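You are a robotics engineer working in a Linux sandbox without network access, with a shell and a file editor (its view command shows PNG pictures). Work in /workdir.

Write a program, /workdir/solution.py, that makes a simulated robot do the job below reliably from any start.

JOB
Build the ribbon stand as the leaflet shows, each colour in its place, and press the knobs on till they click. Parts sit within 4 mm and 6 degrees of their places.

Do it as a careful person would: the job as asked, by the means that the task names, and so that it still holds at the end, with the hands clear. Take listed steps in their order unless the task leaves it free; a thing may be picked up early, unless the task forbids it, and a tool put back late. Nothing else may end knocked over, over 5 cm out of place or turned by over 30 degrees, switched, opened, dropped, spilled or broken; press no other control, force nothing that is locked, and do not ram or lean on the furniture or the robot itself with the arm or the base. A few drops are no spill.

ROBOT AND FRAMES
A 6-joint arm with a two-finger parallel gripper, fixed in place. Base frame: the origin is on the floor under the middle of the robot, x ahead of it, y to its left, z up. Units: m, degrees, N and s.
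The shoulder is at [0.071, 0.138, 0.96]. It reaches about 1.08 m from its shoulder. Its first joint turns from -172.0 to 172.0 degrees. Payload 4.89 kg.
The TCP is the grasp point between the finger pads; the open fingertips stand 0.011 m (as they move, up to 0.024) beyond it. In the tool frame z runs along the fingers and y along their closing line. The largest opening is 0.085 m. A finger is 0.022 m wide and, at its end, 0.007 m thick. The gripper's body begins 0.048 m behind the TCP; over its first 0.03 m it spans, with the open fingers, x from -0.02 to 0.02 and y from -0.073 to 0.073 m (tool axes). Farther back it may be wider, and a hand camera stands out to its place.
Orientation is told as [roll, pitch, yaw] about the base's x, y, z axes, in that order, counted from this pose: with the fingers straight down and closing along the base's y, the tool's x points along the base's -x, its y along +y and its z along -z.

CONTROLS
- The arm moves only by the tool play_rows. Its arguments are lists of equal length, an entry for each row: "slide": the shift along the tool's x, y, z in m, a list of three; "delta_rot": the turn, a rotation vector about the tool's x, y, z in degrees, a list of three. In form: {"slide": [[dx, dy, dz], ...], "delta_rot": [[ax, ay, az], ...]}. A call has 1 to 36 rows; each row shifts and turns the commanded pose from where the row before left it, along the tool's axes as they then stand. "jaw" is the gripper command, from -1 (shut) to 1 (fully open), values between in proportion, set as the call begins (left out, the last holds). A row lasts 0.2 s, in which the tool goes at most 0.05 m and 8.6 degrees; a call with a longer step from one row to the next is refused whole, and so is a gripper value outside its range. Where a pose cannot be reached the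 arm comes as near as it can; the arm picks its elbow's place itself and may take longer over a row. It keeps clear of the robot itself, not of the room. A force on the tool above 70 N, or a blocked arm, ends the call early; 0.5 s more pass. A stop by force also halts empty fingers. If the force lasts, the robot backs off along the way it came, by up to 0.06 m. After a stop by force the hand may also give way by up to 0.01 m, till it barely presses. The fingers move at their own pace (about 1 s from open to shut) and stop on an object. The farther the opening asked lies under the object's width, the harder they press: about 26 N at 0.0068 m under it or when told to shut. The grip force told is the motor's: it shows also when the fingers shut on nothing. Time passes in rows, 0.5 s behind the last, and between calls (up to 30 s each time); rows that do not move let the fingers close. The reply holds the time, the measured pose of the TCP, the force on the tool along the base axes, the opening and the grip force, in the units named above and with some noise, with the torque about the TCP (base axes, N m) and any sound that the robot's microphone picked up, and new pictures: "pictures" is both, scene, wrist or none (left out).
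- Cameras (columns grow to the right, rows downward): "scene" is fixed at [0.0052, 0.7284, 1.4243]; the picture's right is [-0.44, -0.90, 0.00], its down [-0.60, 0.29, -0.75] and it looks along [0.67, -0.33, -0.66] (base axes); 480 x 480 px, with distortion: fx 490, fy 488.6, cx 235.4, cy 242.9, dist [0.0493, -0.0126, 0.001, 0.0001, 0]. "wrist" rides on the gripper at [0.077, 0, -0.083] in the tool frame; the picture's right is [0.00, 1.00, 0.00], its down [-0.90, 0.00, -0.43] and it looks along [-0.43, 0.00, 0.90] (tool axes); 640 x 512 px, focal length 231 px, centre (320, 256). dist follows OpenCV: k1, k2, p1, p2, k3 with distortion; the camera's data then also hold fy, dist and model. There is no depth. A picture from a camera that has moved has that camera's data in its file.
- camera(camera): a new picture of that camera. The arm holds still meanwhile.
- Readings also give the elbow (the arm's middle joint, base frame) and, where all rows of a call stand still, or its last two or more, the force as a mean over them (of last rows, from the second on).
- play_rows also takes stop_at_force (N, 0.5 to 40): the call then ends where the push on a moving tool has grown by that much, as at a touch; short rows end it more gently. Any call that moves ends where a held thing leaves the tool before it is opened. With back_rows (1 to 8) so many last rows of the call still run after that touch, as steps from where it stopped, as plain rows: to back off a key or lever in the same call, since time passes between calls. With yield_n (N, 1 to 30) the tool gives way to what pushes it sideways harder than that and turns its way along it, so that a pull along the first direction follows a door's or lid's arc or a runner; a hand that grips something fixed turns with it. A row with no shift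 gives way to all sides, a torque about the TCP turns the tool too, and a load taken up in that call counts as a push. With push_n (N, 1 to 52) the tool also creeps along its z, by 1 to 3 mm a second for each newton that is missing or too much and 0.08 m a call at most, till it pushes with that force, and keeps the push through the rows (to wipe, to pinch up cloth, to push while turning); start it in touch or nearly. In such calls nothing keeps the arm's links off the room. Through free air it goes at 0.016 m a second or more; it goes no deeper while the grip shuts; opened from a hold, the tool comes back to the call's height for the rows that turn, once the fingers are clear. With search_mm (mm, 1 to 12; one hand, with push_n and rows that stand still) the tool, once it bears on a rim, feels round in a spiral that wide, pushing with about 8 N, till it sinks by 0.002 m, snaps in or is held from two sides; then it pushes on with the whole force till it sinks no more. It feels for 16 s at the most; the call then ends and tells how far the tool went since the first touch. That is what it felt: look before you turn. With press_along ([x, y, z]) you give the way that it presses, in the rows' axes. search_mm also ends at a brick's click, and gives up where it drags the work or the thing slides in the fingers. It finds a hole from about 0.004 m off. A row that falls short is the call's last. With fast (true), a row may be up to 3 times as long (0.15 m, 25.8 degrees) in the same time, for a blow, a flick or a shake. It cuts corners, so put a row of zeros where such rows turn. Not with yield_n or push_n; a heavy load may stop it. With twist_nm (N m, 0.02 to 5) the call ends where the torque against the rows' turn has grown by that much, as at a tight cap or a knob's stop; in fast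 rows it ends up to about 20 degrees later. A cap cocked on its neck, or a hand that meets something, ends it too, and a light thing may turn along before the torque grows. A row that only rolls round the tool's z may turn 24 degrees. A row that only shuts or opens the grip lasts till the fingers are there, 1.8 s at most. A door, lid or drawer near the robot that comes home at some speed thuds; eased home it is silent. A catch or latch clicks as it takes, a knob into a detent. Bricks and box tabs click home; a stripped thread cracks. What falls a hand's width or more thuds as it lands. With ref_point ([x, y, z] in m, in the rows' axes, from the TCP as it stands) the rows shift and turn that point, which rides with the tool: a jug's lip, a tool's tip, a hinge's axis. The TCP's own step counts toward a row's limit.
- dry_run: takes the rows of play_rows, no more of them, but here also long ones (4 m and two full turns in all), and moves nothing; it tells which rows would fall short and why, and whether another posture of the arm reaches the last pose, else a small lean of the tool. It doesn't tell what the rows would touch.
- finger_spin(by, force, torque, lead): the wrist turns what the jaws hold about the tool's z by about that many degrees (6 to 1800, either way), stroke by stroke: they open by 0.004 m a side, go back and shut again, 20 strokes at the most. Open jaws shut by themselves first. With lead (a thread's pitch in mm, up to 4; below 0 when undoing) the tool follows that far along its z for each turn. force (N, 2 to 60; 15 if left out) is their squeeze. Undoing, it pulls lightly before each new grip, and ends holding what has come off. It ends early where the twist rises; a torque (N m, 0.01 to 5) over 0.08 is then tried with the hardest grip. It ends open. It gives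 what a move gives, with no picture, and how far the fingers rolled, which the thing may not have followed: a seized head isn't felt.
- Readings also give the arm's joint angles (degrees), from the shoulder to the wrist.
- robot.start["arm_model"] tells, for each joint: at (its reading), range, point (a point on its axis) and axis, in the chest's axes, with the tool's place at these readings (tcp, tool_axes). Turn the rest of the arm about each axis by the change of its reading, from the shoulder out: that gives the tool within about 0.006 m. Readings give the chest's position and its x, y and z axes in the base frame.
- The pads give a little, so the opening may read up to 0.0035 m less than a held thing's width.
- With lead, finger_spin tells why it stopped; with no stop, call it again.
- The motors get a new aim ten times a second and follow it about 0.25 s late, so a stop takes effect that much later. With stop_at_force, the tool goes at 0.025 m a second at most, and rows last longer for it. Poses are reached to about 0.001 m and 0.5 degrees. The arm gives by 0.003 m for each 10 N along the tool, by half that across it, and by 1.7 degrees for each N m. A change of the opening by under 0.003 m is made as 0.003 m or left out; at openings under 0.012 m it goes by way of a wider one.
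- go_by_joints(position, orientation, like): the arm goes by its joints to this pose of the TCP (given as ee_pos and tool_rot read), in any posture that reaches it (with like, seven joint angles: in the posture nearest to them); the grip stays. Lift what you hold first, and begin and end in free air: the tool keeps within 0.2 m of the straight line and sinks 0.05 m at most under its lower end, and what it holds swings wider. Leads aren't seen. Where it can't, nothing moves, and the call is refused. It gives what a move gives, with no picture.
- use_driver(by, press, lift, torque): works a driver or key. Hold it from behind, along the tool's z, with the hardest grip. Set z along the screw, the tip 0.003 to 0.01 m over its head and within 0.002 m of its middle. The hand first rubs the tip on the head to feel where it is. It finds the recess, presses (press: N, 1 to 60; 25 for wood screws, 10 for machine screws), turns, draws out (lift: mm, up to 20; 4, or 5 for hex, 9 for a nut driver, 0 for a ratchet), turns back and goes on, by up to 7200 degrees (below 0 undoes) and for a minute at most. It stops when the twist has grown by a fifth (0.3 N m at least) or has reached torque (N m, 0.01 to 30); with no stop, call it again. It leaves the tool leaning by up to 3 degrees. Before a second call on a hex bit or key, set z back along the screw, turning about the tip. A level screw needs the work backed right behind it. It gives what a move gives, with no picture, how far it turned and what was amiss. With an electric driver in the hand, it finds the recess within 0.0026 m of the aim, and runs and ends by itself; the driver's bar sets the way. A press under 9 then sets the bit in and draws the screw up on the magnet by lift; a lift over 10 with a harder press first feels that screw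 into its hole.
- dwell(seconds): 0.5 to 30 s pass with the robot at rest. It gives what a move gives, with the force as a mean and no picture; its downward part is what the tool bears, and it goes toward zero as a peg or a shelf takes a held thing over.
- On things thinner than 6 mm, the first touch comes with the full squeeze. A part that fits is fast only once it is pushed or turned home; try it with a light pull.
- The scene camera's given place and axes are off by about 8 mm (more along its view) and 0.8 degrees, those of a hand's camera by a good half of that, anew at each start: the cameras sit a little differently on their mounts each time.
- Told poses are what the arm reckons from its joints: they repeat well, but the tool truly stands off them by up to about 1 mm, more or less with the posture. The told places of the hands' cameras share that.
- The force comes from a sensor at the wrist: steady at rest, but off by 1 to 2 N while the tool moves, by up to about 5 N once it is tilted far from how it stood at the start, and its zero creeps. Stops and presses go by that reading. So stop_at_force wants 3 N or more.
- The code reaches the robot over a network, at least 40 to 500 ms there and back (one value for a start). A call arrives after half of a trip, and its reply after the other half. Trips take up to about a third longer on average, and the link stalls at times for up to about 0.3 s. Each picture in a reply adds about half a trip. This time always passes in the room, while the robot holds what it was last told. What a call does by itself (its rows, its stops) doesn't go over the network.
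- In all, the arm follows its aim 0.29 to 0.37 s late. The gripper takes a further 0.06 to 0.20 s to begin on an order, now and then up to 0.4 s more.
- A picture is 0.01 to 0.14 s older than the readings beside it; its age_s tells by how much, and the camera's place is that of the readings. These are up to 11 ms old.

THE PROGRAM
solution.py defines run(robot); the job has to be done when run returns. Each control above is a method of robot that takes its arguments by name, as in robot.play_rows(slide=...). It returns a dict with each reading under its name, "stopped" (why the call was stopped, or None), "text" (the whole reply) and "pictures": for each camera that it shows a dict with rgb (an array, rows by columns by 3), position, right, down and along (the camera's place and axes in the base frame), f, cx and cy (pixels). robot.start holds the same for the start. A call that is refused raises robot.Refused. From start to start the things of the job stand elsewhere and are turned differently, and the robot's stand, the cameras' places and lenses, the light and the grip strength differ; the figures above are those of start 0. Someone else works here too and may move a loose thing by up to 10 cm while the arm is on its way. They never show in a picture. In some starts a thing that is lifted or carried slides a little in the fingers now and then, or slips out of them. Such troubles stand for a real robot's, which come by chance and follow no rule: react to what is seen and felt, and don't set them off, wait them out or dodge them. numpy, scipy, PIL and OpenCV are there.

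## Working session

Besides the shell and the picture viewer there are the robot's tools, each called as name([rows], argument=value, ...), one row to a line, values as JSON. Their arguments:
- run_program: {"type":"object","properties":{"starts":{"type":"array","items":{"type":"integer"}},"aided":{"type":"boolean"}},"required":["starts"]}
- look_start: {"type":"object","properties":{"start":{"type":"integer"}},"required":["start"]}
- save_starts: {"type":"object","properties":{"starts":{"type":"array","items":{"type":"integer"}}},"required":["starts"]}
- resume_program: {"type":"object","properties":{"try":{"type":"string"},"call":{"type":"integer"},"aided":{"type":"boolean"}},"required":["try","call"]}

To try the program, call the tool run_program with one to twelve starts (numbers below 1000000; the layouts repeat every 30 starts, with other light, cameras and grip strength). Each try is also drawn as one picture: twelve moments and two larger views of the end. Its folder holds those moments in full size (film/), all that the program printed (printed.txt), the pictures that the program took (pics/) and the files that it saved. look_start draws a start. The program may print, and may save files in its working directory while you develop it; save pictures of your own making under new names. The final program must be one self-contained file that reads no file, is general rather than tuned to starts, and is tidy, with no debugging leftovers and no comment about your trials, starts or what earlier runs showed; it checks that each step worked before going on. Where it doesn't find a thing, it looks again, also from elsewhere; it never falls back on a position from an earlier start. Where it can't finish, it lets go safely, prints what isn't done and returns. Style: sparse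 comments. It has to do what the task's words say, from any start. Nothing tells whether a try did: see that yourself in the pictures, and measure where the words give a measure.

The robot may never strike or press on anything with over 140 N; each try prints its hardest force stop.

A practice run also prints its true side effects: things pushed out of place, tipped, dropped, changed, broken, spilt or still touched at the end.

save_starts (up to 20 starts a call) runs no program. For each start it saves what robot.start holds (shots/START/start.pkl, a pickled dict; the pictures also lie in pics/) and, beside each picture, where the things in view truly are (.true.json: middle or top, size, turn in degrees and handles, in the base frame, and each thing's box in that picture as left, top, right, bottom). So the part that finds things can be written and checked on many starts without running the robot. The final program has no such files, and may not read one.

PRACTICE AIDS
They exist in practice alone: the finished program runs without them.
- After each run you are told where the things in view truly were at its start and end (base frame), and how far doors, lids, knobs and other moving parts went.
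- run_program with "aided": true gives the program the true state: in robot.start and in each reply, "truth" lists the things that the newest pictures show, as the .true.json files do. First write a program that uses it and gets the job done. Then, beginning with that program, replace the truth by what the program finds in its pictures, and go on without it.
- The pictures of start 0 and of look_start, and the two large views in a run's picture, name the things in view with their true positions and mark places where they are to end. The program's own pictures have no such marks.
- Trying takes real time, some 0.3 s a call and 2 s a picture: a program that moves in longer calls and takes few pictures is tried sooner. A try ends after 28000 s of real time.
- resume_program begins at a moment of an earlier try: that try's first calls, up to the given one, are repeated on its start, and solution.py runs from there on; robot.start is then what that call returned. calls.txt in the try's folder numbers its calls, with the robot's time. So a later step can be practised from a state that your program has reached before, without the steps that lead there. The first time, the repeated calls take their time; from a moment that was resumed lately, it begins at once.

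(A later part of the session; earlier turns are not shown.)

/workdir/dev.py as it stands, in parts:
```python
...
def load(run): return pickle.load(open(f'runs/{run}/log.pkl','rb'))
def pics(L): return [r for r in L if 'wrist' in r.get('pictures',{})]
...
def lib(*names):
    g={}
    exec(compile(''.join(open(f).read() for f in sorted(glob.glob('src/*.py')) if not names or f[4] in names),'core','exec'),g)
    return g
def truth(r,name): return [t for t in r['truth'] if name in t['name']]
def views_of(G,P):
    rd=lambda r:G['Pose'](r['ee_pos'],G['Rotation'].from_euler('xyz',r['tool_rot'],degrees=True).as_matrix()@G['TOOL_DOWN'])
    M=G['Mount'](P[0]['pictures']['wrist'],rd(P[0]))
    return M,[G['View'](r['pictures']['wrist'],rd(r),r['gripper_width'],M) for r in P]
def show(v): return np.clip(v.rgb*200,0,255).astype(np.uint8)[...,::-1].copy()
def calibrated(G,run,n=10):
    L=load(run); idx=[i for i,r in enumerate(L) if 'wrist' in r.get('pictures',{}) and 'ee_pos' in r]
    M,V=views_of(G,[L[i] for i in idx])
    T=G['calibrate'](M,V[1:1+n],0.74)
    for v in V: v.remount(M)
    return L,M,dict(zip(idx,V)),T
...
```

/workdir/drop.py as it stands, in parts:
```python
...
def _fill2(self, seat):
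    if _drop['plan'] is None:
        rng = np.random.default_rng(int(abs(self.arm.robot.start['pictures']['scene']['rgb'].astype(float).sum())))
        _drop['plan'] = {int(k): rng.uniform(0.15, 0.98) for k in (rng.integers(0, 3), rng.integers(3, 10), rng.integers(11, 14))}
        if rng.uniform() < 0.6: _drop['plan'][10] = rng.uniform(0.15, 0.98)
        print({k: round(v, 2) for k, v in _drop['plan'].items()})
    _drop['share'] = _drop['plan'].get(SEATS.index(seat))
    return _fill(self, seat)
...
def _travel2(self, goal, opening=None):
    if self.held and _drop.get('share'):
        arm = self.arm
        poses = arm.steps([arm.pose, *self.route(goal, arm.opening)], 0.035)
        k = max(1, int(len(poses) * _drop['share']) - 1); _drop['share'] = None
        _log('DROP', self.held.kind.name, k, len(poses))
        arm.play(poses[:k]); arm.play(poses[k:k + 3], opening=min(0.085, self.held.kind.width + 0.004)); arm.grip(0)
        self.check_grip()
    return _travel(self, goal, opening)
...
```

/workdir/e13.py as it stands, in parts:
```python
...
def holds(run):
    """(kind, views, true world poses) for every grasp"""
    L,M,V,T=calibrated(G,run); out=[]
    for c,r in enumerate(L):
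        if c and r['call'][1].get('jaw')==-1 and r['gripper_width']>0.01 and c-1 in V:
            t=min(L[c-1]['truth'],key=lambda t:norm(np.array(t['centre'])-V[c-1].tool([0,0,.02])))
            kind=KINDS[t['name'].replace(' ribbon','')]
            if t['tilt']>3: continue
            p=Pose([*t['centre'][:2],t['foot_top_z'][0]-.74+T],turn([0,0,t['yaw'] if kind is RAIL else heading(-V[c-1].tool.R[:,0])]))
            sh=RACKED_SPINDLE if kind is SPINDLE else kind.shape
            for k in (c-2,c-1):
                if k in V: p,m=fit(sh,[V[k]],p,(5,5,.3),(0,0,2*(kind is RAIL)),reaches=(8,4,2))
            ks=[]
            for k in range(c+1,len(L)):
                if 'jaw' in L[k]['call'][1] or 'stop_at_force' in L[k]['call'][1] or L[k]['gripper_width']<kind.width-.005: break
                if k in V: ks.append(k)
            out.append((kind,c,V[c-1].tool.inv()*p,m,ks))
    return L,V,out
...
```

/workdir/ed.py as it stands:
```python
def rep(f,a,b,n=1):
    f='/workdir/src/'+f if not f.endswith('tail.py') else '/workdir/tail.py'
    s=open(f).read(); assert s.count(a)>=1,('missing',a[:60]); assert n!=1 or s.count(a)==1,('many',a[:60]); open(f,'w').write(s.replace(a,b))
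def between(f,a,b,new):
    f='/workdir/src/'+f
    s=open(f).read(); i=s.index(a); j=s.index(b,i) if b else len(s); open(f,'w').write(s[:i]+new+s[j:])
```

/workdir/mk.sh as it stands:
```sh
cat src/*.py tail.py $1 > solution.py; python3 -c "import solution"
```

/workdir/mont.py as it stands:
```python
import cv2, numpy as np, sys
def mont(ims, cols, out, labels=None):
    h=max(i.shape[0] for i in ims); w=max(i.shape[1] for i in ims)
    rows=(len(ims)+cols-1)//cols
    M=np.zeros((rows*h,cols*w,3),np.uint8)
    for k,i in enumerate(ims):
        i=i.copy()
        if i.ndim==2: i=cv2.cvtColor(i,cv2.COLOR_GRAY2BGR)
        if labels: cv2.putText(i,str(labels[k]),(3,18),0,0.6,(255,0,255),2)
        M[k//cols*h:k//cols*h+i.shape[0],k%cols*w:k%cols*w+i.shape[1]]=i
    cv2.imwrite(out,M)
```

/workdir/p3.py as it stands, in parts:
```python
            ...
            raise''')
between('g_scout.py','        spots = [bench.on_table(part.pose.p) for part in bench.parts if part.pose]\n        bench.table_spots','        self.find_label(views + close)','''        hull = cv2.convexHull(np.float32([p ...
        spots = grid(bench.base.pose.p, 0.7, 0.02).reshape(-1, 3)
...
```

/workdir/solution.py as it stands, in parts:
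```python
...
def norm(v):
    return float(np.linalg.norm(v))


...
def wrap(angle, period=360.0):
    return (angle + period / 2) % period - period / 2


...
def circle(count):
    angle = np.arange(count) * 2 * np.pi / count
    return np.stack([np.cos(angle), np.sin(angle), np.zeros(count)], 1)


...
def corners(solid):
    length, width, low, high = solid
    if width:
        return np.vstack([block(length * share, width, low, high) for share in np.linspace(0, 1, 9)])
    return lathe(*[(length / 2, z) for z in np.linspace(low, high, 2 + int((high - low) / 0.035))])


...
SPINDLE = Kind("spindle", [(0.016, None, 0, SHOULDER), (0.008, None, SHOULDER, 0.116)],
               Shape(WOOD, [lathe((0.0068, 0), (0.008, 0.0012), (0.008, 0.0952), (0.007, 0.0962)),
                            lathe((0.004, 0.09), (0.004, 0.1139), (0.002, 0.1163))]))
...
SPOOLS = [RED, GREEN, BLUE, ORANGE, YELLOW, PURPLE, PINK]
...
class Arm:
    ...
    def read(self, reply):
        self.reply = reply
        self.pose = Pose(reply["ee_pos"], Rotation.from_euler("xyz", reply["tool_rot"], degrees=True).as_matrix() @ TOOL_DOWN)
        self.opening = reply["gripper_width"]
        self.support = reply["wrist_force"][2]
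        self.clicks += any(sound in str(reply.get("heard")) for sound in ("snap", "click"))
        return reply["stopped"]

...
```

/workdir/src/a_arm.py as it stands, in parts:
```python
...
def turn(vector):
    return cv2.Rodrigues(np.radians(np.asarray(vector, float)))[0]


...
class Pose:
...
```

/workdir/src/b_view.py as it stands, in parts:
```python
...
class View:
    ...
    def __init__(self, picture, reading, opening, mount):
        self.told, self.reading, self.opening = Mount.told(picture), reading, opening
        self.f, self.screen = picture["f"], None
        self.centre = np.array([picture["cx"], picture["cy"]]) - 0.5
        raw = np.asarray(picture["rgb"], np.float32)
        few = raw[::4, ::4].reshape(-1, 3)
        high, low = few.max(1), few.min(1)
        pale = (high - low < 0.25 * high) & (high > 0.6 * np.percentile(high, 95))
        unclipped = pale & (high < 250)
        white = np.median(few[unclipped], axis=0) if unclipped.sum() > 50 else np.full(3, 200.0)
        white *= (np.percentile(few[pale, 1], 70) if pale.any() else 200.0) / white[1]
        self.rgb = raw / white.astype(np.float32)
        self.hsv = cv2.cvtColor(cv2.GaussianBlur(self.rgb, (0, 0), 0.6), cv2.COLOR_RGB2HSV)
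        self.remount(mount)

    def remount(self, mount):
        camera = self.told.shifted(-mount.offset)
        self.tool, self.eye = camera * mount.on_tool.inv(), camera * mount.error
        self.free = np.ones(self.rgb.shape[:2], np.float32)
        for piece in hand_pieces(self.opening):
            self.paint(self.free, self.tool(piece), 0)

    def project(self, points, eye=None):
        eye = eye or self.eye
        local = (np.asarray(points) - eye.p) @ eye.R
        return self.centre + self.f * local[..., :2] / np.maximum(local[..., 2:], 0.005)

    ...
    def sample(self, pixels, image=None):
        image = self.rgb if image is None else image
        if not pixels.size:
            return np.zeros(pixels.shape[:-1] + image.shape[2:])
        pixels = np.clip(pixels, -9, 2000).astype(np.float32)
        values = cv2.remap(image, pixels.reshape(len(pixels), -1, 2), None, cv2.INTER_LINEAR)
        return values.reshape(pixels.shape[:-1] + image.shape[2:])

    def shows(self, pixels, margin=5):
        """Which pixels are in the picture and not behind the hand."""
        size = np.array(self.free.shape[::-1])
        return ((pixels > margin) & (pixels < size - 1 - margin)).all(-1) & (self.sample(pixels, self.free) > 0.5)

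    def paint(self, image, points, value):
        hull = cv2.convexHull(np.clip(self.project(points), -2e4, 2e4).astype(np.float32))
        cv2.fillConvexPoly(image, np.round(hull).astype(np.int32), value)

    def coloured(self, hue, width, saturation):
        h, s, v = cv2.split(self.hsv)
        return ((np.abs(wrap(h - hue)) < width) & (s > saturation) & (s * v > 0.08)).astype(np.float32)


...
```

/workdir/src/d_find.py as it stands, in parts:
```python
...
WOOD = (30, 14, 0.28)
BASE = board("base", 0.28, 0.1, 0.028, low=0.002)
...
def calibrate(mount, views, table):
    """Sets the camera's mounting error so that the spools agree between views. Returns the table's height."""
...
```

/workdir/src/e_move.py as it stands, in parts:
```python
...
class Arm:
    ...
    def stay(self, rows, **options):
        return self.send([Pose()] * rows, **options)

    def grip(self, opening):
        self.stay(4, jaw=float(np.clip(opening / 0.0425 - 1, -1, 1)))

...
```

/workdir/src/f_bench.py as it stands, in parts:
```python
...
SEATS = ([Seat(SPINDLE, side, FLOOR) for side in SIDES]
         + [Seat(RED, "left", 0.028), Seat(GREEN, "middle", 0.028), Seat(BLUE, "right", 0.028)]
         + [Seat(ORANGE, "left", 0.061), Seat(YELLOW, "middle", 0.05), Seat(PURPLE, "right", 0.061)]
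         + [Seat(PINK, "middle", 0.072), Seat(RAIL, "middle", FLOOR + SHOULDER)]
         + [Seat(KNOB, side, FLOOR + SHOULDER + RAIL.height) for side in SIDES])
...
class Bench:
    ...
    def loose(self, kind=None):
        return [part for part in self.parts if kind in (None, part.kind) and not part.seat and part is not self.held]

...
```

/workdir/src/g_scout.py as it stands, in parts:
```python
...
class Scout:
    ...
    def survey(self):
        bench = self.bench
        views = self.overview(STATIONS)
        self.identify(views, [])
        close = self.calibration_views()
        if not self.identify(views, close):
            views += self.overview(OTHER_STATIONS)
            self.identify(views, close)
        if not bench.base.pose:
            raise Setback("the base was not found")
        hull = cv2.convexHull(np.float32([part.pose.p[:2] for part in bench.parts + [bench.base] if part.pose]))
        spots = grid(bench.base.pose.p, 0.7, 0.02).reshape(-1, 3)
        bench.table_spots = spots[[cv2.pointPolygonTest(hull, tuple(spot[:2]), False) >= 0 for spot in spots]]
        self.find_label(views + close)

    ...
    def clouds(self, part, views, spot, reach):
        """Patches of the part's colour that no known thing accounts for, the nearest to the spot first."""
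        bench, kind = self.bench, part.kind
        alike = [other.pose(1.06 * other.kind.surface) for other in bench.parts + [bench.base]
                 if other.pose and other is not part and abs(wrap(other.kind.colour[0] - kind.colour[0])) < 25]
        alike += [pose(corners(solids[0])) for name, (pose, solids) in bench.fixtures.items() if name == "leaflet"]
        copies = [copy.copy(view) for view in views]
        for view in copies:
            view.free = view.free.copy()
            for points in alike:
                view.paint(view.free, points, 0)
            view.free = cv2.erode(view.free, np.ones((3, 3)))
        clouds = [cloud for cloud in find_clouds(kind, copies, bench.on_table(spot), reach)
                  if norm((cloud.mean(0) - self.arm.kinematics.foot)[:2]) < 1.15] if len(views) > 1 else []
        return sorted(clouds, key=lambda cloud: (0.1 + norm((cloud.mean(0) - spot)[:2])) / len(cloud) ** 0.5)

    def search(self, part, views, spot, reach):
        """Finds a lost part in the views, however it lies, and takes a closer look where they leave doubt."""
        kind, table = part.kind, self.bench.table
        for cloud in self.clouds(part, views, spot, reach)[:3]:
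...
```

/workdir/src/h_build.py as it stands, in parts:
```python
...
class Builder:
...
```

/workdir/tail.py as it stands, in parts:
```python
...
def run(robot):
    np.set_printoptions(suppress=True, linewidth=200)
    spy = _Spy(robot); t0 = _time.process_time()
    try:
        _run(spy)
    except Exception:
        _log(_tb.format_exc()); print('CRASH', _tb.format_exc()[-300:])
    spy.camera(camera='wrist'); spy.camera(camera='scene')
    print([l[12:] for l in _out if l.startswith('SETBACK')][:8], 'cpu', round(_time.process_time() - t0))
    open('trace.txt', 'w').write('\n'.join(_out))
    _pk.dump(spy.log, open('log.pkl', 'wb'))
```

```bash
cd /workdir && cat > e17.py <<'E'
from dev import *
G=lib(); globals().update(G)
L,M,V,T=calibrated(G,'011_start26') if 0 else (None,)*4
L=load('011_start26')[:60]; idx=[i for i,r in enumerate(L) if 'wrist' in r.get('pictures',{}) and 'ee_pos' in r]
M,V=views_of(G,[L[i] for i in idx]); T=calibrate(M,V[1:11],.74)
for v in V: v.remount(M)
V=dict(zip(idx,V)); t=truth(L[30],'base')[0]; base=Pose([*t['centre'][:2],T],turn([0,0,t['yaw']])); ims=[]
for k in (29,30,31):
    v=V[k]; reg=np.zeros_like(v.free); v.paint(reg,base(BASE.surface),1); h,s,val=cv2.split(v.hsv)
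    u=v.project(base(BASE.middle)); crop=lambda im:cv2.resize(cv2.getRectSubPix(im,(220,220),tuple(u)),None,fx=1.5,fy=1.5)
    blue=v.rgb[...,2]; m=np.median(blue[reg>0]); sp=v.project([.501,.531,.78]); print(v.sample(sp[None]),np.median(v.rgb[reg>0],0))
    im=show(v); im[(reg>0)&(blue>1.25*m)&(v.coloured(*WOOD)>0)]=(255,0,0); ims+=[crop(show(v)),crop(im)]
mont(ims[::2]+ims[1::2],3,'v/a.png')
# colours over starts
for n in range(0,30,3):
    r=pickle.load(open(f'shots/{n}/start.pkl','rb')); j=json.load(open(glob.glob(f'shots/{n}/pics/*scene.true.json')[0])); j=j if isinstance(j,list) else j['things']; im=r['pictures']['scene']['rgb']; o=[]
    for nm in ('spindle','base'):
        t=[t for t in j if nm in t['name']][0]; b=t['box']; x,y=int((b[0]+b[2])/2),int((b[1]+b[3])/2); o.append(np.median(im[y-4:y+5,x-2:x+3].reshape(-1,3) if nm=='spindle' else im[y-12:y+5,x-12:x+13].reshape(-1,3),0))
    print(n,*o)
E
OMP_NUM_THREADS=1 python3 e17.py
```

```text
[[0.9412 0.8055 0.6253]] [0.7518 0.5797 0.4068]
[[0.9778 0.842  0.6624]] [0.8421 0.6762 0.5079]
[[1.1091 0.962  0.7939]] [0.8581 0.6919 0.5372]
0 [226. 185. 127.] [240. 180. 110.]
3 [148. 128. 100.] [160. 126.  87.]
6 [186. 151. 105.] [221. 166. 104.]
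9 [199. 168. 123.] [208. 161. 105.]
12 [174. 148. 113.] [179. 140.  95.]
15 [133. 106.  81.] [173. 131.  92.]
18 [182. 147. 106.] [240. 183. 123.]
21 [161. 137. 102.] [166. 128.  85.]
24 [164. 139. 100.] [179. 137.  87.]
27 [183. 151. 106.] [190. 144.  88.]
```

View /workdir/v/a.png

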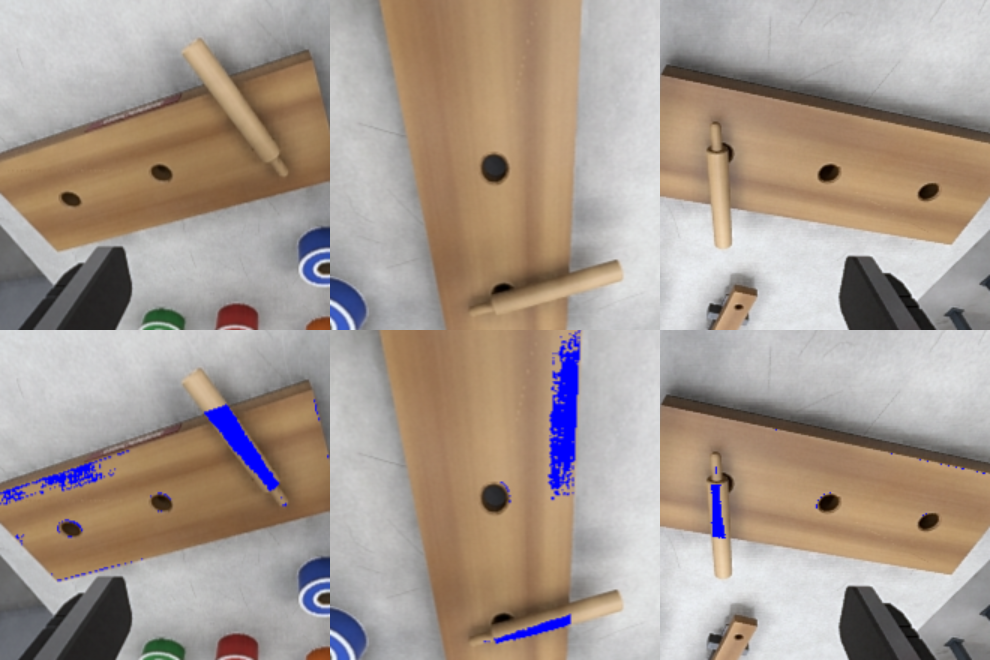

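```bash
cd /workdir && cat > p4.py <<'E'
from ed import *
between('g_scout.py','        alike = [other.pose(1.06','        clouds = [cloud for','''        alike = [other.pose(1.06 * other.kind.surface) for other in bench.parts
                 if other.pose and other is not part and abs(wrap(other.kind.colour[0] - kind.colour[0])) < 25]
        alike += [pose(corners(solids[0])) for name, (pose, solids) in bench.fixtures.items() if name == "leaflet"]
        copies = [copy.copy(view) for view in views]
        for view in copies:
            unexplained = np.ones_like(view.free)
            if abs(kind.colour[0] - WOOD[0]) < 25:
                view.paint(unexplained, bench.base.pose(1.06 * BASE.surface), 0)
            if kind is SPINDLE:
                unexplained[view.paler()] = 1
            elif kind in SPOOLS:
                unexplained[view.hsv[..., 1] > 0.65] = 1
            for points in alike:
                view.paint(unexplained, points, 0)
            view.free = cv2.erode(view.free * unexplained, np.ones((3, 3)))
''')
rep('b_view.py','''.astype(np.float32)


def grid''','''.astype(np.float32)

    def paler(self):
        """Pixels that are paler than their surroundings, as a spindle is on the base."""
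        blue = np.clip(200 * self.rgb[..., 2], 0, 255).astype(np.uint8)
        return cv2.blur(blue, (3, 3)) > 1.13 * cv2.medianBlur(blue, 51)


def grid''')
E
python3 p4.py; sh mk.sh drop.py; cat > rp.py <<'E'
"""Replays the first N calls of a run with the current solution.py; prints the trace."""
import sys,pickle,numpy as np
np.set_printoptions(suppress=True, linewidth=200)
class End(BaseException): pass
run,N=sys.argv[1],int(sys.argv[2])
L=pickle.load(open(f'runs/{run}/log.pkl','rb'))[:N+1]; G={}; exec(compile(open('solution.py').read(),'s','exec'),G)
class R:
    start=L[0]; k=0; Refused=KeyError
    def play_rows(s,**kw):
        s.k+=1
        if s.k>N: raise End
        G['_log'](f'  #{s.k}'); return L[s.k]
try: G['_run'](R())
except End: pass
print('\n'.join(G['_out']))
E
OMP_NUM_THREADS=1 python3 rp.py 011_start26 40 | grep -A16 "^SEARCH" | cut -c1-170 | head -24; cat > e18.py <<'E'
from dev import *
G=lib(); globals().update(G)
for run in sorted(glob.glob('runs/010*'))[:8]:
    L=load(run[5:])[:12]; P=[r for r in pics(L) if 'ee_pos' in r]; M,V=views_of(G,P); T=calibrate(M,V[1:11],.74); o={}
    for v,r in zip(V[1:6],P[1:6]):
        for nm in ('orange','yellow','base'):
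            for t in truth(r,nm):
                c=np.array([*t['centre'][:2],t['foot_top_z'][1]]); px=v.project(c+(.019 if nm!='base' else .04)*circle(32))
                if v.shows(px).all() and norm(c-v.eye.p)<.5: o.setdefault(nm,[]).append(np.median(v.sample(px,v.hsv),0))
    print(run,{k:(np.min(x,0)[1].round(2),np.max(x,0)[1].round(2),np.median(x,0)[0].round()) for k,x in o.items()}.__repr__().replace('np.float32',''))
E
OMP_NUM_THREADS=1 python3 e18.py
```

```text
SEARCH ('spindle', None)   
    clouds => [([490.0, 536.0, 779.0], 267), ([643.0, 276.0, 772.0], 47)]
    find_fallen 0.77 [447.5 555.2 776. ] z[ 0.912 -0.41  -0.002] yaw155.8
    search => True [447.5 555.2 776. ] z[ 0.912 -0.41  -0.002] yaw155.8 ERR [-0.6  0.5 -0.1] tilt 90/90
PICK 
    grasp_for_seat => None 0.03
    grasp_for_table => [8.7 0.  8.6] z[-0.966 -0.    -0.259] yaw180.0 0.023
  #32
SETBACK the arm was stopped on its way
RECOVER
  #33
  #34
SETBACK the arm was stopped on its way
  #35
SETBACK the arm was stopped on its way
  #36
SETBACK the arm was stopped on its way
runs/010_start0 {'orange': ((0.61), (0.73), (25.0)), 'base': ((0.4), (0.46), (32.0))}
runs/010_start1 {'orange': ((0.62), (0.7), (23.0)), 'yellow': ((0.58), (0.68), (53.0)), 'base': ((0.43), (0.46), (32.0))}
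runs/010_start10 {'yellow': ((0.65), (0.76), (51.0)), 'base': ((0.38), (0.45), (31.0))}
runs/010_start11 {'orange': ((0.6), (0.75), (21.0)), 'base': ((0.42), (0.47), (31.0))}
runs/010_start12 {'orange': ((0.65), (0.7), (22.0)), 'yellow': ((0.67), (0.67), (48.0)), 'base': ((0.42), (0.46), (31.0))}
runs/010_start14 {'yellow': ((0.66), (0.66), (49.0)), 'base': ((0.41), (0.46), (32.0)), 'orange': ((0.57), (0.57), (32.0))}
runs/010_start16 {'orange': ((0.65), (0.67), (23.0)), 'base': ((0.32), (0.39), (29.0))}
runs/010_start2 {'yellow': ((0.7), (0.7), (48.0)), 'base': ((0.41), (0.46), (31.0)), 'orange': ((0.65), (0.74), (23.0))}
```

```bash
cd /workdir && sed -i 's/view.hsv\[..., 1\] > 0.65/view.hsv[..., 1] > 0.55/' src/g_scout.py && python3 - <<'E'
s=open('drop.py').read()
s=s.replace("rng.integers(11, 14))}","rng.integers(11, 13), 13)}").replace("self.held.kind.width + 0.004)); arm.grip(0)","self.held.kind.width + 0.006)); arm.stay(3); arm.opening = 0")
s=s.replace("if rng.uniform() < 0.6","if rng.uniform() < 0.8")
s+='''
_pick = Builder.pick
def _pick2(self, seat):
    b = self.bench; P = lambda p: None if p is None else (p.p, p.R)
    for part in b.loose(seat.kind):
        if part.pose and part.pose.R[2, 2] < 0.999:
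            st = dict(start=b.arm.robot.start, table=b.table, base=P(b.base.pose), spots=b.table_spots, arm=P(b.arm.pose), opening=b.arm.opening,
                      parts=[(P(p.pose), SEATS.index(p.seat) if p.seat else None) for p in b.parts], fixtures={k: (P(p), s) for k, (p, s) in b.fixtures.items()})
            _pk.dump((st, b.parts.index(part), SEATS.index(seat)), open('case.pkl', 'wb'))
    return _pick(self, seat)
Builder.pick = _pick2
'''
open('drop.py','w').write(s)
s=open('tail.py').read()
s=s.replace("print([l[12:] for l in _out if l.startswith('SETBACK')][:8], 'cpu'","print('setbacks', len([l for l in _out if l.startswith('SETBACK')]), 'cpu'")
open('tail.py','w').write(s)
E
cat > story.py <<'E'
import re,sys,glob,itertools
short=[('is not in the fingers','lost'),('lies awkwardly','awk'),('fingers met something on the way to the','met'),('is not where it was','moved'),('is not between the fingers','notbetween'),('was not seen in its place','unseen'),('did not go down','notdown'),(' spool',''),('the ','')]
for f in sorted(glob.glob(f'runs/{sys.argv[1]}*/trace.txt')):
    out=[]; call=''
    for l in open(f):
        l=l.rstrip()
        if l.startswith('  #'): call=l.split()[0]
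        if l.startswith('DROP'): out.append('\n   DROP'+call)
        elif l.startswith('SETBACK'):
            t=l[8:]
            for a,b in short: t=t.replace(a,b)
            out.append(t)
        elif l.startswith(('NUDGE','PUT_DOWN','SEARCH_BENCH','FIND_BASE','PRESS_KNOB')): out.append(l.split()[0]+call)
        elif 'search =>' in l: out.append('notfound' if 'False' in l else 'found:'+l.split()[-1])
        elif 'search_mm' in l: out.append('feel')
        elif 'Traceback' in l: out.append('CRASH')
    print(f.split('/')[1],', '.join(k+(f' x{n}' if n>1 else '') for k,n in ((k,len(list(g))) for k,g in itertools.groupby(out)))[:int(sys.argv[2]) if len(sys.argv)>2 else 700])
E
sh mk.sh drop.py; df -h /workdir | tail -1; du -sh runs
```

```text
/dev/vda        252G  6.6G   75G   9% /
5.1G	runs
```

run_program(starts=[17,19,22,24,25,26,27,28], aided=true)

```text
start 17: the program ran to its end; ended at 966 s after 276 calls; force stops 0; side effects: none; picture: runs/012_start17/film.png
truly, at the start (base frame, m): ribbon stand base middle [0.626, 0.402, 0.754], turned -37.0 degrees; spindle middle [0.435, 0.739, 0.798], turned -45.0 degrees; spindle middle [0.474, 0.7, 0.798], turned -45.0 degrees; spindle middle [0.513, 0.661, 0.798], turned -45.0 degrees; red ribbon spool middle [0.991, 0.135, 0.756], turned 25.0 degrees; orange ribbon spool middle [0.687, 0.18, 0.756], turned -161.0 degrees; green ribbon spool middle [0.797, 0.403, 0.751], turned 137.0 degrees; yellow ribbon spool middle [0.808, 0.09, 0.751], turned -73.0 degrees; pink ribbon spool middle [0.858, 0.212, 0.751], turned -129.0 degrees; blue ribbon spool middle [0.885, 0.329, 0.756], turned -98.0 degrees; purple ribbon spool middle [0.569, 0.256, 0.756], turned -31.0 degrees;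 top rail middle [0.389, 0.615, 0.759], turned -45.0 degrees; knob middle [0.404, 0.531, 0.751], turned -54.0 degrees; knob middle [0.491, 0.774, 0.751], turned 4.0 degrees; knob middle [0.496, 0.588, 0.751], turned -3.0 degrees
truly, at the end (base frame, m): ribbon stand base middle [0.626, 0.402, 0.754], turned -37.0 degrees; red ribbon spool middle [0.555, 0.454, 0.784], turned -6.0 degrees; orange ribbon spool middle [0.556, 0.455, 0.817], turned -127.0 degrees; green ribbon spool middle [0.626, 0.402, 0.779], turned 92.0 degrees; yellow ribbon spool middle [0.626, 0.402, 0.801], turned -60.0 degrees; pink ribbon spool middle [0.627, 0.403, 0.823], turned -115.0 degrees; blue ribbon spool middle [0.697, 0.35, 0.784], turned 5.0 degrees; purple ribbon spool middle [0.698, 0.351, 0.817], turned -18.0 degrees; top rail middle [0.626, 0.402, 0.845], turned -36.0 degrees; knob middle [0.555, 0.455, 0.862], turned -77.0 degrees; knob middle [0.698, 0.351, 0.862], turned 30.0 degrees; knob middle [0.626, 0.403, 0.862], turned -9.0 degrees
{2: 0.92, 3: 0.64, 11: 0.78, 13: 0.51, 10: 0.25}
The ribbon stand is built.
setbacks 9 cpu 41

start 19: the program ran to its end; ended at 846 s after 250 calls; force stops 0; side effects: none; picture: runs/012_start19/film.png
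truly, at the start (base frame, m): ribbon stand base middle [0.67, 0.494, 0.754], turned -40.0 degrees; spindle middle [0.505, 0.81, 0.798], turned -45.0 degrees; spindle middle [0.544, 0.771, 0.798], turned -45.0 degrees; spindle middle [0.583, 0.732, 0.798], turned -45.0 degrees; red ribbon spool middle [0.882, 0.152, 0.756], turned 89.0 degrees; orange ribbon spool middle [0.589, 0.388, 0.756], turned -142.0 degrees; green ribbon spool middle [0.777, 0.2, 0.751], turned -137.0 degrees; yellow ribbon spool middle [0.704, 0.286, 0.751], turned -116.0 degrees; pink ribbon spool middle [0.967, 0.216, 0.751], turned 159.0 degrees; blue ribbon spool middle [0.874, 0.295, 0.756], turned -148.0 degrees; purple ribbon spool middle [0.939, 0.066, 0.756], turned 41.0 degrees; top rail middle [0.459, 0.686, 0.759], turned -45.0 degrees; knob middle [0.444, 0.528, 0.751], turned 114.0 degrees; knob middle [0.689, 0.607, 0.751], turned 66.0 degrees; knob middle [0.754, 0.577, 0.751], turned -66.0 degrees
truly, at the end (base frame, m): ribbon stand base middle [0.67, 0.494, 0.754], turned -40.0 degrees; red ribbon spool middle [0.603, 0.551, 0.784], turned -136.0 degrees; orange ribbon spool middle [0.604, 0.551, 0.817], turned -122.0 degrees; green ribbon spool middle [0.67, 0.495, 0.779], turned 84.0 degrees; yellow ribbon spool middle [0.672, 0.494, 0.801], turned -116.0 degrees; pink ribbon spool middle [0.671, 0.494, 0.823], turned -160.0 degrees; blue ribbon spool middle [0.738, 0.438, 0.784], turned 172.0 degrees; purple ribbon spool middle [0.738, 0.438, 0.817], turned 71.0 degrees; top rail middle [0.67, 0.494, 0.845], turned -40.0 degrees; knob middle [0.671, 0.494, 0.862], turned 106.0 degrees; knob middle [0.738, 0.438, 0.862], turned 121.0 degrees; knob middle [0.603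, 0.551, 0.862], turned -25.0 degrees
{2: 0.97, 3: 0.68, 11: 0.26, 13: 0.96, 10: 0.22}
The ribbon stand is built.
setbacks 7 cpu 34

start 22: the program ran to its end; ended at 668 s after 209 calls; force stops 0; side effects: none; picture: runs/012_start22/film.png
truly, at the start (base frame, m): ribbon stand base middle [0.467, 0.493, 0.754], turned 87.0 degrees; spindle middle [0.329, 0.845, 0.798], turned -45.0 degrees; spindle middle [0.368, 0.806, 0.798], turned -45.0 degrees; spindle middle [0.407, 0.767, 0.798], turned -45.0 degrees; red ribbon spool middle [0.604, 0.313, 0.756], turned -49.0 degrees; orange ribbon spool middle [0.795, 0.149, 0.756], turned 120.0 degrees; green ribbon spool middle [0.846, 0.419, 0.751], turned -105.0 degrees; yellow ribbon spool middle [0.737, 0.398, 0.751], turned -120.0 degrees; pink ribbon spool middle [0.653, 0.626, 0.751], turned 127.0 degrees; blue ribbon spool middle [0.742, 0.537, 0.756], turned -56.0 degrees; purple ribbon spool middle [0.743, 0.266, 0.756], turned 149.0 degrees; top rail middle [0.283, 0.721, 0.759], turned -45.0 degrees; knob middle [0.104, 0.853, 0.751], turned -27.0 degrees; knob middle [0.174, 0.664, 0.751], turned -120.0 degrees; knob middle [0.529, 0.712, 0.751], turned 81.0 degrees
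truly, at the end (base frame, m): ribbon stand base middle [0.468, 0.493, 0.754], turned 87.0 degrees; red ribbon spool middle [0.464, 0.405, 0.784], turned -72.0 degrees; orange ribbon spool middle [0.464, 0.405, 0.817], turned 137.0 degrees; green ribbon spool middle [0.469, 0.492, 0.779], turned -48.0 degrees; yellow ribbon spool middle [0.468, 0.493, 0.801], turned -103.0 degrees; pink ribbon spool middle [0.468, 0.493, 0.823], turned 21.0 degrees; blue ribbon spool middle [0.471, 0.581, 0.784], turned -12.0 degrees; purple ribbon spool middle [0.473, 0.58, 0.817], turned 152.0 degrees; top rail middle [0.467, 0.493, 0.845], turned -93.0 degrees; knob middle [0.472, 0.58, 0.862], turned 95.0 degrees; knob middle [0.468, 0.492, 0.862], turned -172.0 degrees; knob middle [0.464, 0.405, 0.862], turned 46.0 degrees
{1: 0.23, 9: 0.89, 11: 0.41, 13: 0.66}
The ribbon stand is built.
setbacks 4 cpu 28

start 24: the program ran to its end; ended at 842 s after 236 calls; force stops 0; side effects: none; picture: runs/012_start24/film.png
truly, at the start (base frame, m): ribbon stand base middle [0.678, 0.466, 0.754], turned 145.0 degrees; spindle middle [0.435, 0.739, 0.798], turned -45.0 degrees; spindle middle [0.474, 0.7, 0.798], turned -45.0 degrees; spindle middle [0.513, 0.661, 0.798], turned -45.0 degrees; red ribbon spool middle [0.786, 0.28, 0.756], turned -124.0 degrees; orange ribbon spool middle [0.627, 0.325, 0.756], turned 87.0 degrees; green ribbon spool middle [0.833, 0.18, 0.751], turned 133.0 degrees; yellow ribbon spool middle [0.93, 0.098, 0.751], turned -117.0 degrees; pink ribbon spool middle [0.845, -0.022, 0.751], turned 9.0 degrees; blue ribbon spool middle [0.933, 0.304, 0.756], turned 15.0 degrees; purple ribbon spool middle [0.683, 0.134, 0.756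], turned -43.0 degrees; top rail middle [0.389, 0.615, 0.759], turned -45.0 degrees; knob middle [0.453, 0.832, 0.751], turned 20.0 degrees; knob middle [0.227, 0.698, 0.751], turned -108.0 degrees; knob middle [0.498, 0.433, 0.751], turned 162.0 degrees
truly, at the end (base frame, m): ribbon stand base middle [0.678, 0.466, 0.754], turned 145.0 degrees; red ribbon spool middle [0.751, 0.414, 0.784], turned 161.0 degrees; orange ribbon spool middle [0.751, 0.415, 0.817], turned 101.0 degrees; green ribbon spool middle [0.679, 0.466, 0.779], turned 4.0 degrees; yellow ribbon spool middle [0.678, 0.466, 0.801], turned -103.0 degrees; pink ribbon spool middle [0.679, 0.466, 0.823], turned 44.0 degrees; blue ribbon spool middle [0.608, 0.517, 0.784], turned 179.0 degrees; purple ribbon spool middle [0.607, 0.517, 0.817], turned -8.0 degrees; top rail middle [0.678, 0.466, 0.845], turned -35.0 degrees; knob middle [0.607, 0.517, 0.862], turned 2.0 degrees; knob middle [0.679, 0.466, 0.862], turned -143.0 degrees; knob middle [0.75, 0.415, 0.862], turned 168.0 degrees
{1: 0.28, 4: 0.2, 12: 0.29, 13: 0.32}
The ribbon stand is built.
setbacks 6 cpu 34

start 25: the program ran to its end; ended at 1410 s after 365 calls; force stops 0; side effects: none; picture: runs/012_start25/film.png
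truly, at the start (base frame, m): ribbon stand base middle [0.457, 0.487, 0.754], turned -45.0 degrees; spindle middle [0.293, 0.81, 0.798], turned -45.0 degrees; spindle middle [0.332, 0.771, 0.798], turned -45.0 degrees; spindle middle [0.371, 0.732, 0.798], turned -45.0 degrees; red ribbon spool middle [0.847, 0.212, 0.756], turned -170.0 degrees; orange ribbon spool middle [0.688, 0.394, 0.756], turned 32.0 degrees; green ribbon spool middle [0.593, 0.524, 0.751], turned 175.0 degrees; yellow ribbon spool middle [0.57, 0.218, 0.751], turned -59.0 degrees; pink ribbon spool middle [0.757, 0.159, 0.751], turned 60.0 degrees; blue ribbon spool middle [0.591, 0.332, 0.756], turned 165.0 degrees; purple ribbon spool middle [0.389, 0.386, 0.756], turned 66.0 degrees; top rail middle [0.247, 0.686, 0.759], turned -45.0 degrees; knob middle [0.262, 0.531, 0.751], turned -106.0 degrees; knob middle [0.337, 0.476, 0.751], turned -76.0 degrees; knob middle [0.601, 0.636, 0.751], turned 99.0 degrees
truly, at the end (base frame, m): ribbon stand base middle [0.458, 0.487, 0.754], turned -45.0 degrees; spindle middle [0.52, 0.425, 0.802], turned -49.0 degrees; red ribbon spool middle [0.395, 0.549, 0.784], turned -92.0 degrees; orange ribbon spool middle [0.396, 0.55, 0.817], turned 58.0 degrees; green ribbon spool middle [0.459, 0.487, 0.779], turned -171.0 degrees; yellow ribbon spool middle [0.458, 0.487, 0.801], turned -65.0 degrees; pink ribbon spool middle [0.458, 0.488, 0.823], turned 105.0 degrees; blue ribbon spool middle [0.52, 0.425, 0.784], turned 179.0 degrees; purple ribbon spool middle [0.52, 0.425, 0.817], turned 72.0 degrees; top rail middle [0.457, 0.487, 0.845], turned -45.0 degrees; knob middle [0.396, 0.549, 0.862], turned -122.0 degrees; knob middle [0.458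, 0.488, 0.862], turned 94.0 degrees
{2: 0.84, 3: 0.23, 11: 0.79, 13: 0.86}
Stopped: the knob was not found.
Not done: knob (right)
setbacks 19 cpu 52

start 26: the program ran to its end; ended at 1109 s after 284 calls; force stops 0; side effects: none; picture: runs/012_start26/film.png
truly, at the start (base frame, m): ribbon stand base middle [0.471, 0.448, 0.754], turned -128.0 degrees; spindle middle [0.329, 0.774, 0.798], turned -45.0 degrees; spindle middle [0.368, 0.735, 0.798], turned -45.0 degrees; spindle middle [0.407, 0.697, 0.798], turned -45.0 degrees; red ribbon spool middle [0.642, 0.277, 0.756], turned 79.0 degrees; orange ribbon spool middle [0.754, 0.317, 0.756], turned 130.0 degrees; green ribbon spool middle [0.568, 0.216, 0.751], turned 89.0 degrees; yellow ribbon spool middle [0.759, 0.165, 0.751], turned -140.0 degrees; pink ribbon spool middle [0.835, 0.113, 0.751], turned 6.0 degrees; blue ribbon spool middle [0.654, 0.437, 0.756], turned 12.0 degrees; purple ribbon spool middle [0.821, 0.265, 0.756], turned -163.0 degrees; top rail middle [0.283, 0.651, 0.759], turned -45.0 degrees; knob middle [0.172, 0.701, 0.751], turned 40.0 degrees; knob middle [0.156, 0.594, 0.751], turned -28.0 degrees; knob middle [0.204, 0.806, 0.751], turned -160.0 degrees
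truly, at the end (base frame, m): ribbon stand base middle [0.471, 0.448, 0.754], turned -128.0 degrees; spindle middle [0.416, 0.379, 0.802], turned -123.0 degrees; spindle middle [0.471, 0.448, 0.802], turned -154.0 degrees; spindle middle [0.526, 0.517, 0.802], turned -136.0 degrees; red ribbon spool middle [0.526, 0.517, 0.784], turned 51.0 degrees; orange ribbon spool middle [0.526, 0.517, 0.817], turned 101.0 degrees; green ribbon spool middle [0.471, 0.449, 0.779], turned 1.0 degrees; yellow ribbon spool middle [0.472, 0.449, 0.801], turned -135.0 degrees; pink ribbon spool middle [0.471, 0.448, 0.823], turned -2.0 degrees; blue ribbon spool middle [0.416, 0.38, 0.784], turned -56.0 degrees; purple ribbon spool middle [0.417, 0.379, 0.817], turned 169.0 degrees; top rail middle [0.373, 0.513, 0.753], turned -107.0 degrees; knob middle [0.172, 0.701, 0.751], turned 40.0 degrees; knob middle [0.156, 0.594, 0.751], turned -28.0 degrees; knob middle [0.204, 0.806, 0.751], turned -160.0 degrees; leaflet middle [0.662, 0.674, 0.873], turned -43.0 degrees
{0: 0.21, 4: 0.61, 11: 0.38, 13: 0.78, 10: 0.56}
Stopped: the top rail lies awkwardly.
Not done: top rail (middle), knob (left), knob (middle), knob (right)
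setbacks 18 cpu 52

start 27: the program ran to its end; ended at 850 s after 247 calls; force stops 0; side effects: none; picture: runs/012_start27/film.png
truly, at the start (base frame, m): ribbon stand base middle [0.63, 0.332, 0.754], turned 25.0 degrees; spindle middle [0.435, 0.739, 0.798], turned -45.0 degrees; spindle middle [0.473, 0.7, 0.798], turned -45.0 degrees; spindle middle [0.512, 0.661, 0.798], turned -45.0 degrees; red ribbon spool middle [0.862, 0.043, 0.756], turned -28.0 degrees; orange ribbon spool middle [0.94, -0.028, 0.756], turned 78.0 degrees; green ribbon spool middle [0.895, 0.142, 0.751], turned -49.0 degrees; yellow ribbon spool middle [0.73, 0.072, 0.751], turned 149.0 degrees; pink ribbon spool middle [0.702, 0.192, 0.751], turned -32.0 degrees; blue ribbon spool middle [0.924, 0.249, 0.756], turned -159.0 degrees; purple ribbon spool middle [0.855, 0.319, 0.756], turned -108.0 degrees; top rail middle [0.389, 0.615, 0.759], turned -45.0 degrees; knob middle [0.35, 0.809, 0.751], turned -165.0 degrees; knob middle [0.276, 0.566, 0.751], turned -99.0 degrees; knob middle [0.547, 0.464, 0.751], turned -114.0 degrees
truly, at the end (base frame, m): ribbon stand base middle [0.63, 0.332, 0.754], turned 25.0 degrees; red ribbon spool middle [0.551, 0.294, 0.784], turned -44.0 degrees; orange ribbon spool middle [0.551, 0.295, 0.817], turned 44.0 degrees; green ribbon spool middle [0.63, 0.332, 0.779], turned -45.0 degrees; yellow ribbon spool middle [0.631, 0.332, 0.801], turned 118.0 degrees; pink ribbon spool middle [0.631, 0.332, 0.823], turned -77.0 degrees; blue ribbon spool middle [0.71, 0.368, 0.784], turned -144.0 degrees; purple ribbon spool middle [0.711, 0.369, 0.817], turned -159.0 degrees; top rail middle [0.63, 0.332, 0.845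], turned 25.0 degrees; knob middle [0.631, 0.332, 0.862], turned 90.0 degrees; knob middle [0.711, 0.369, 0.862], turned 112.0 degrees; knob middle [0.55, 0.294, 0.862], turned -177.0 degrees
{0: 0.53, 7: 0.59, 12: 0.82, 13: 0.51, 10: 0.57}
The ribbon stand is built.
setbacks 7 cpu 33

start 28: the program ran to its end; ended at 1047 s after 271 calls; force stops 0; side effects: none; picture: runs/012_start28/film.png
truly, at the start (base frame, m): ribbon stand base middle [0.511, 0.418, 0.754], turned -122.0 degrees; spindle middle [0.435, 0.739, 0.798], turned -45.0 degrees; spindle middle [0.474, 0.7, 0.798], turned -45.0 degrees; spindle middle [0.513, 0.661, 0.798], turned -45.0 degrees; red ribbon spool middle [0.936, 0.139, 0.756], turned 14.0 degrees; orange ribbon spool middle [0.748, 0.434, 0.756], turned 96.0 degrees; green ribbon spool middle [0.564, 0.238, 0.751], turned 50.0 degrees; yellow ribbon spool middle [0.849, 0.007, 0.751], turned 10.0 degrees; pink ribbon spool middle [0.7, 0.168, 0.751], turned 176.0 degrees; blue ribbon spool middle [0.799, 0.262, 0.756], turned 170.0 degrees; purple ribbon spool middle [0.678, 0.328, 0.756], turned 3.0 degrees; top rail middle [0.389, 0.615, 0.759], turned -45.0 degrees; knob middle [0.501, 0.606, 0.751], turned -35.0 degrees; knob middle [0.244, 0.545, 0.751], turned 177.0 degrees; knob middle [0.612, 0.585, 0.751], turned 140.0 degrees
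truly, at the end (base frame, m): ribbon stand base middle [0.511, 0.418, 0.754], turned -122.0 degrees; red ribbon spool middle [0.558, 0.492, 0.784], turned 62.0 degrees; orange ribbon spool middle [0.558, 0.493, 0.817], turned 63.0 degrees; green ribbon spool middle [0.511, 0.419, 0.779], turned 9.0 degrees; yellow ribbon spool middle [0.511, 0.418, 0.801], turned 57.0 degrees; pink ribbon spool middle [0.512, 0.419, 0.823], turned 175.0 degrees; blue ribbon spool middle [0.464, 0.344, 0.784], turned 161.0 degrees; purple ribbon spool middle [0.464, 0.344, 0.817], turned -29.0 degrees; top rail middle [0.511, 0.418, 0.845], turned -122.0 degrees; knob middle [0.558, 0.492, 0.862], turned -89.0 degrees; knob middle [0.464, 0.344, 0.862], turned -68.0 degrees; knob middle [0.511, 0.418, 0.862], turned 67.0 degrees
{1: 0.88, 7: 0.89, 12: 0.53, 13: 0.45, 10: 0.68}
The ribbon stand is built.
setbacks 11 cpu 47
```

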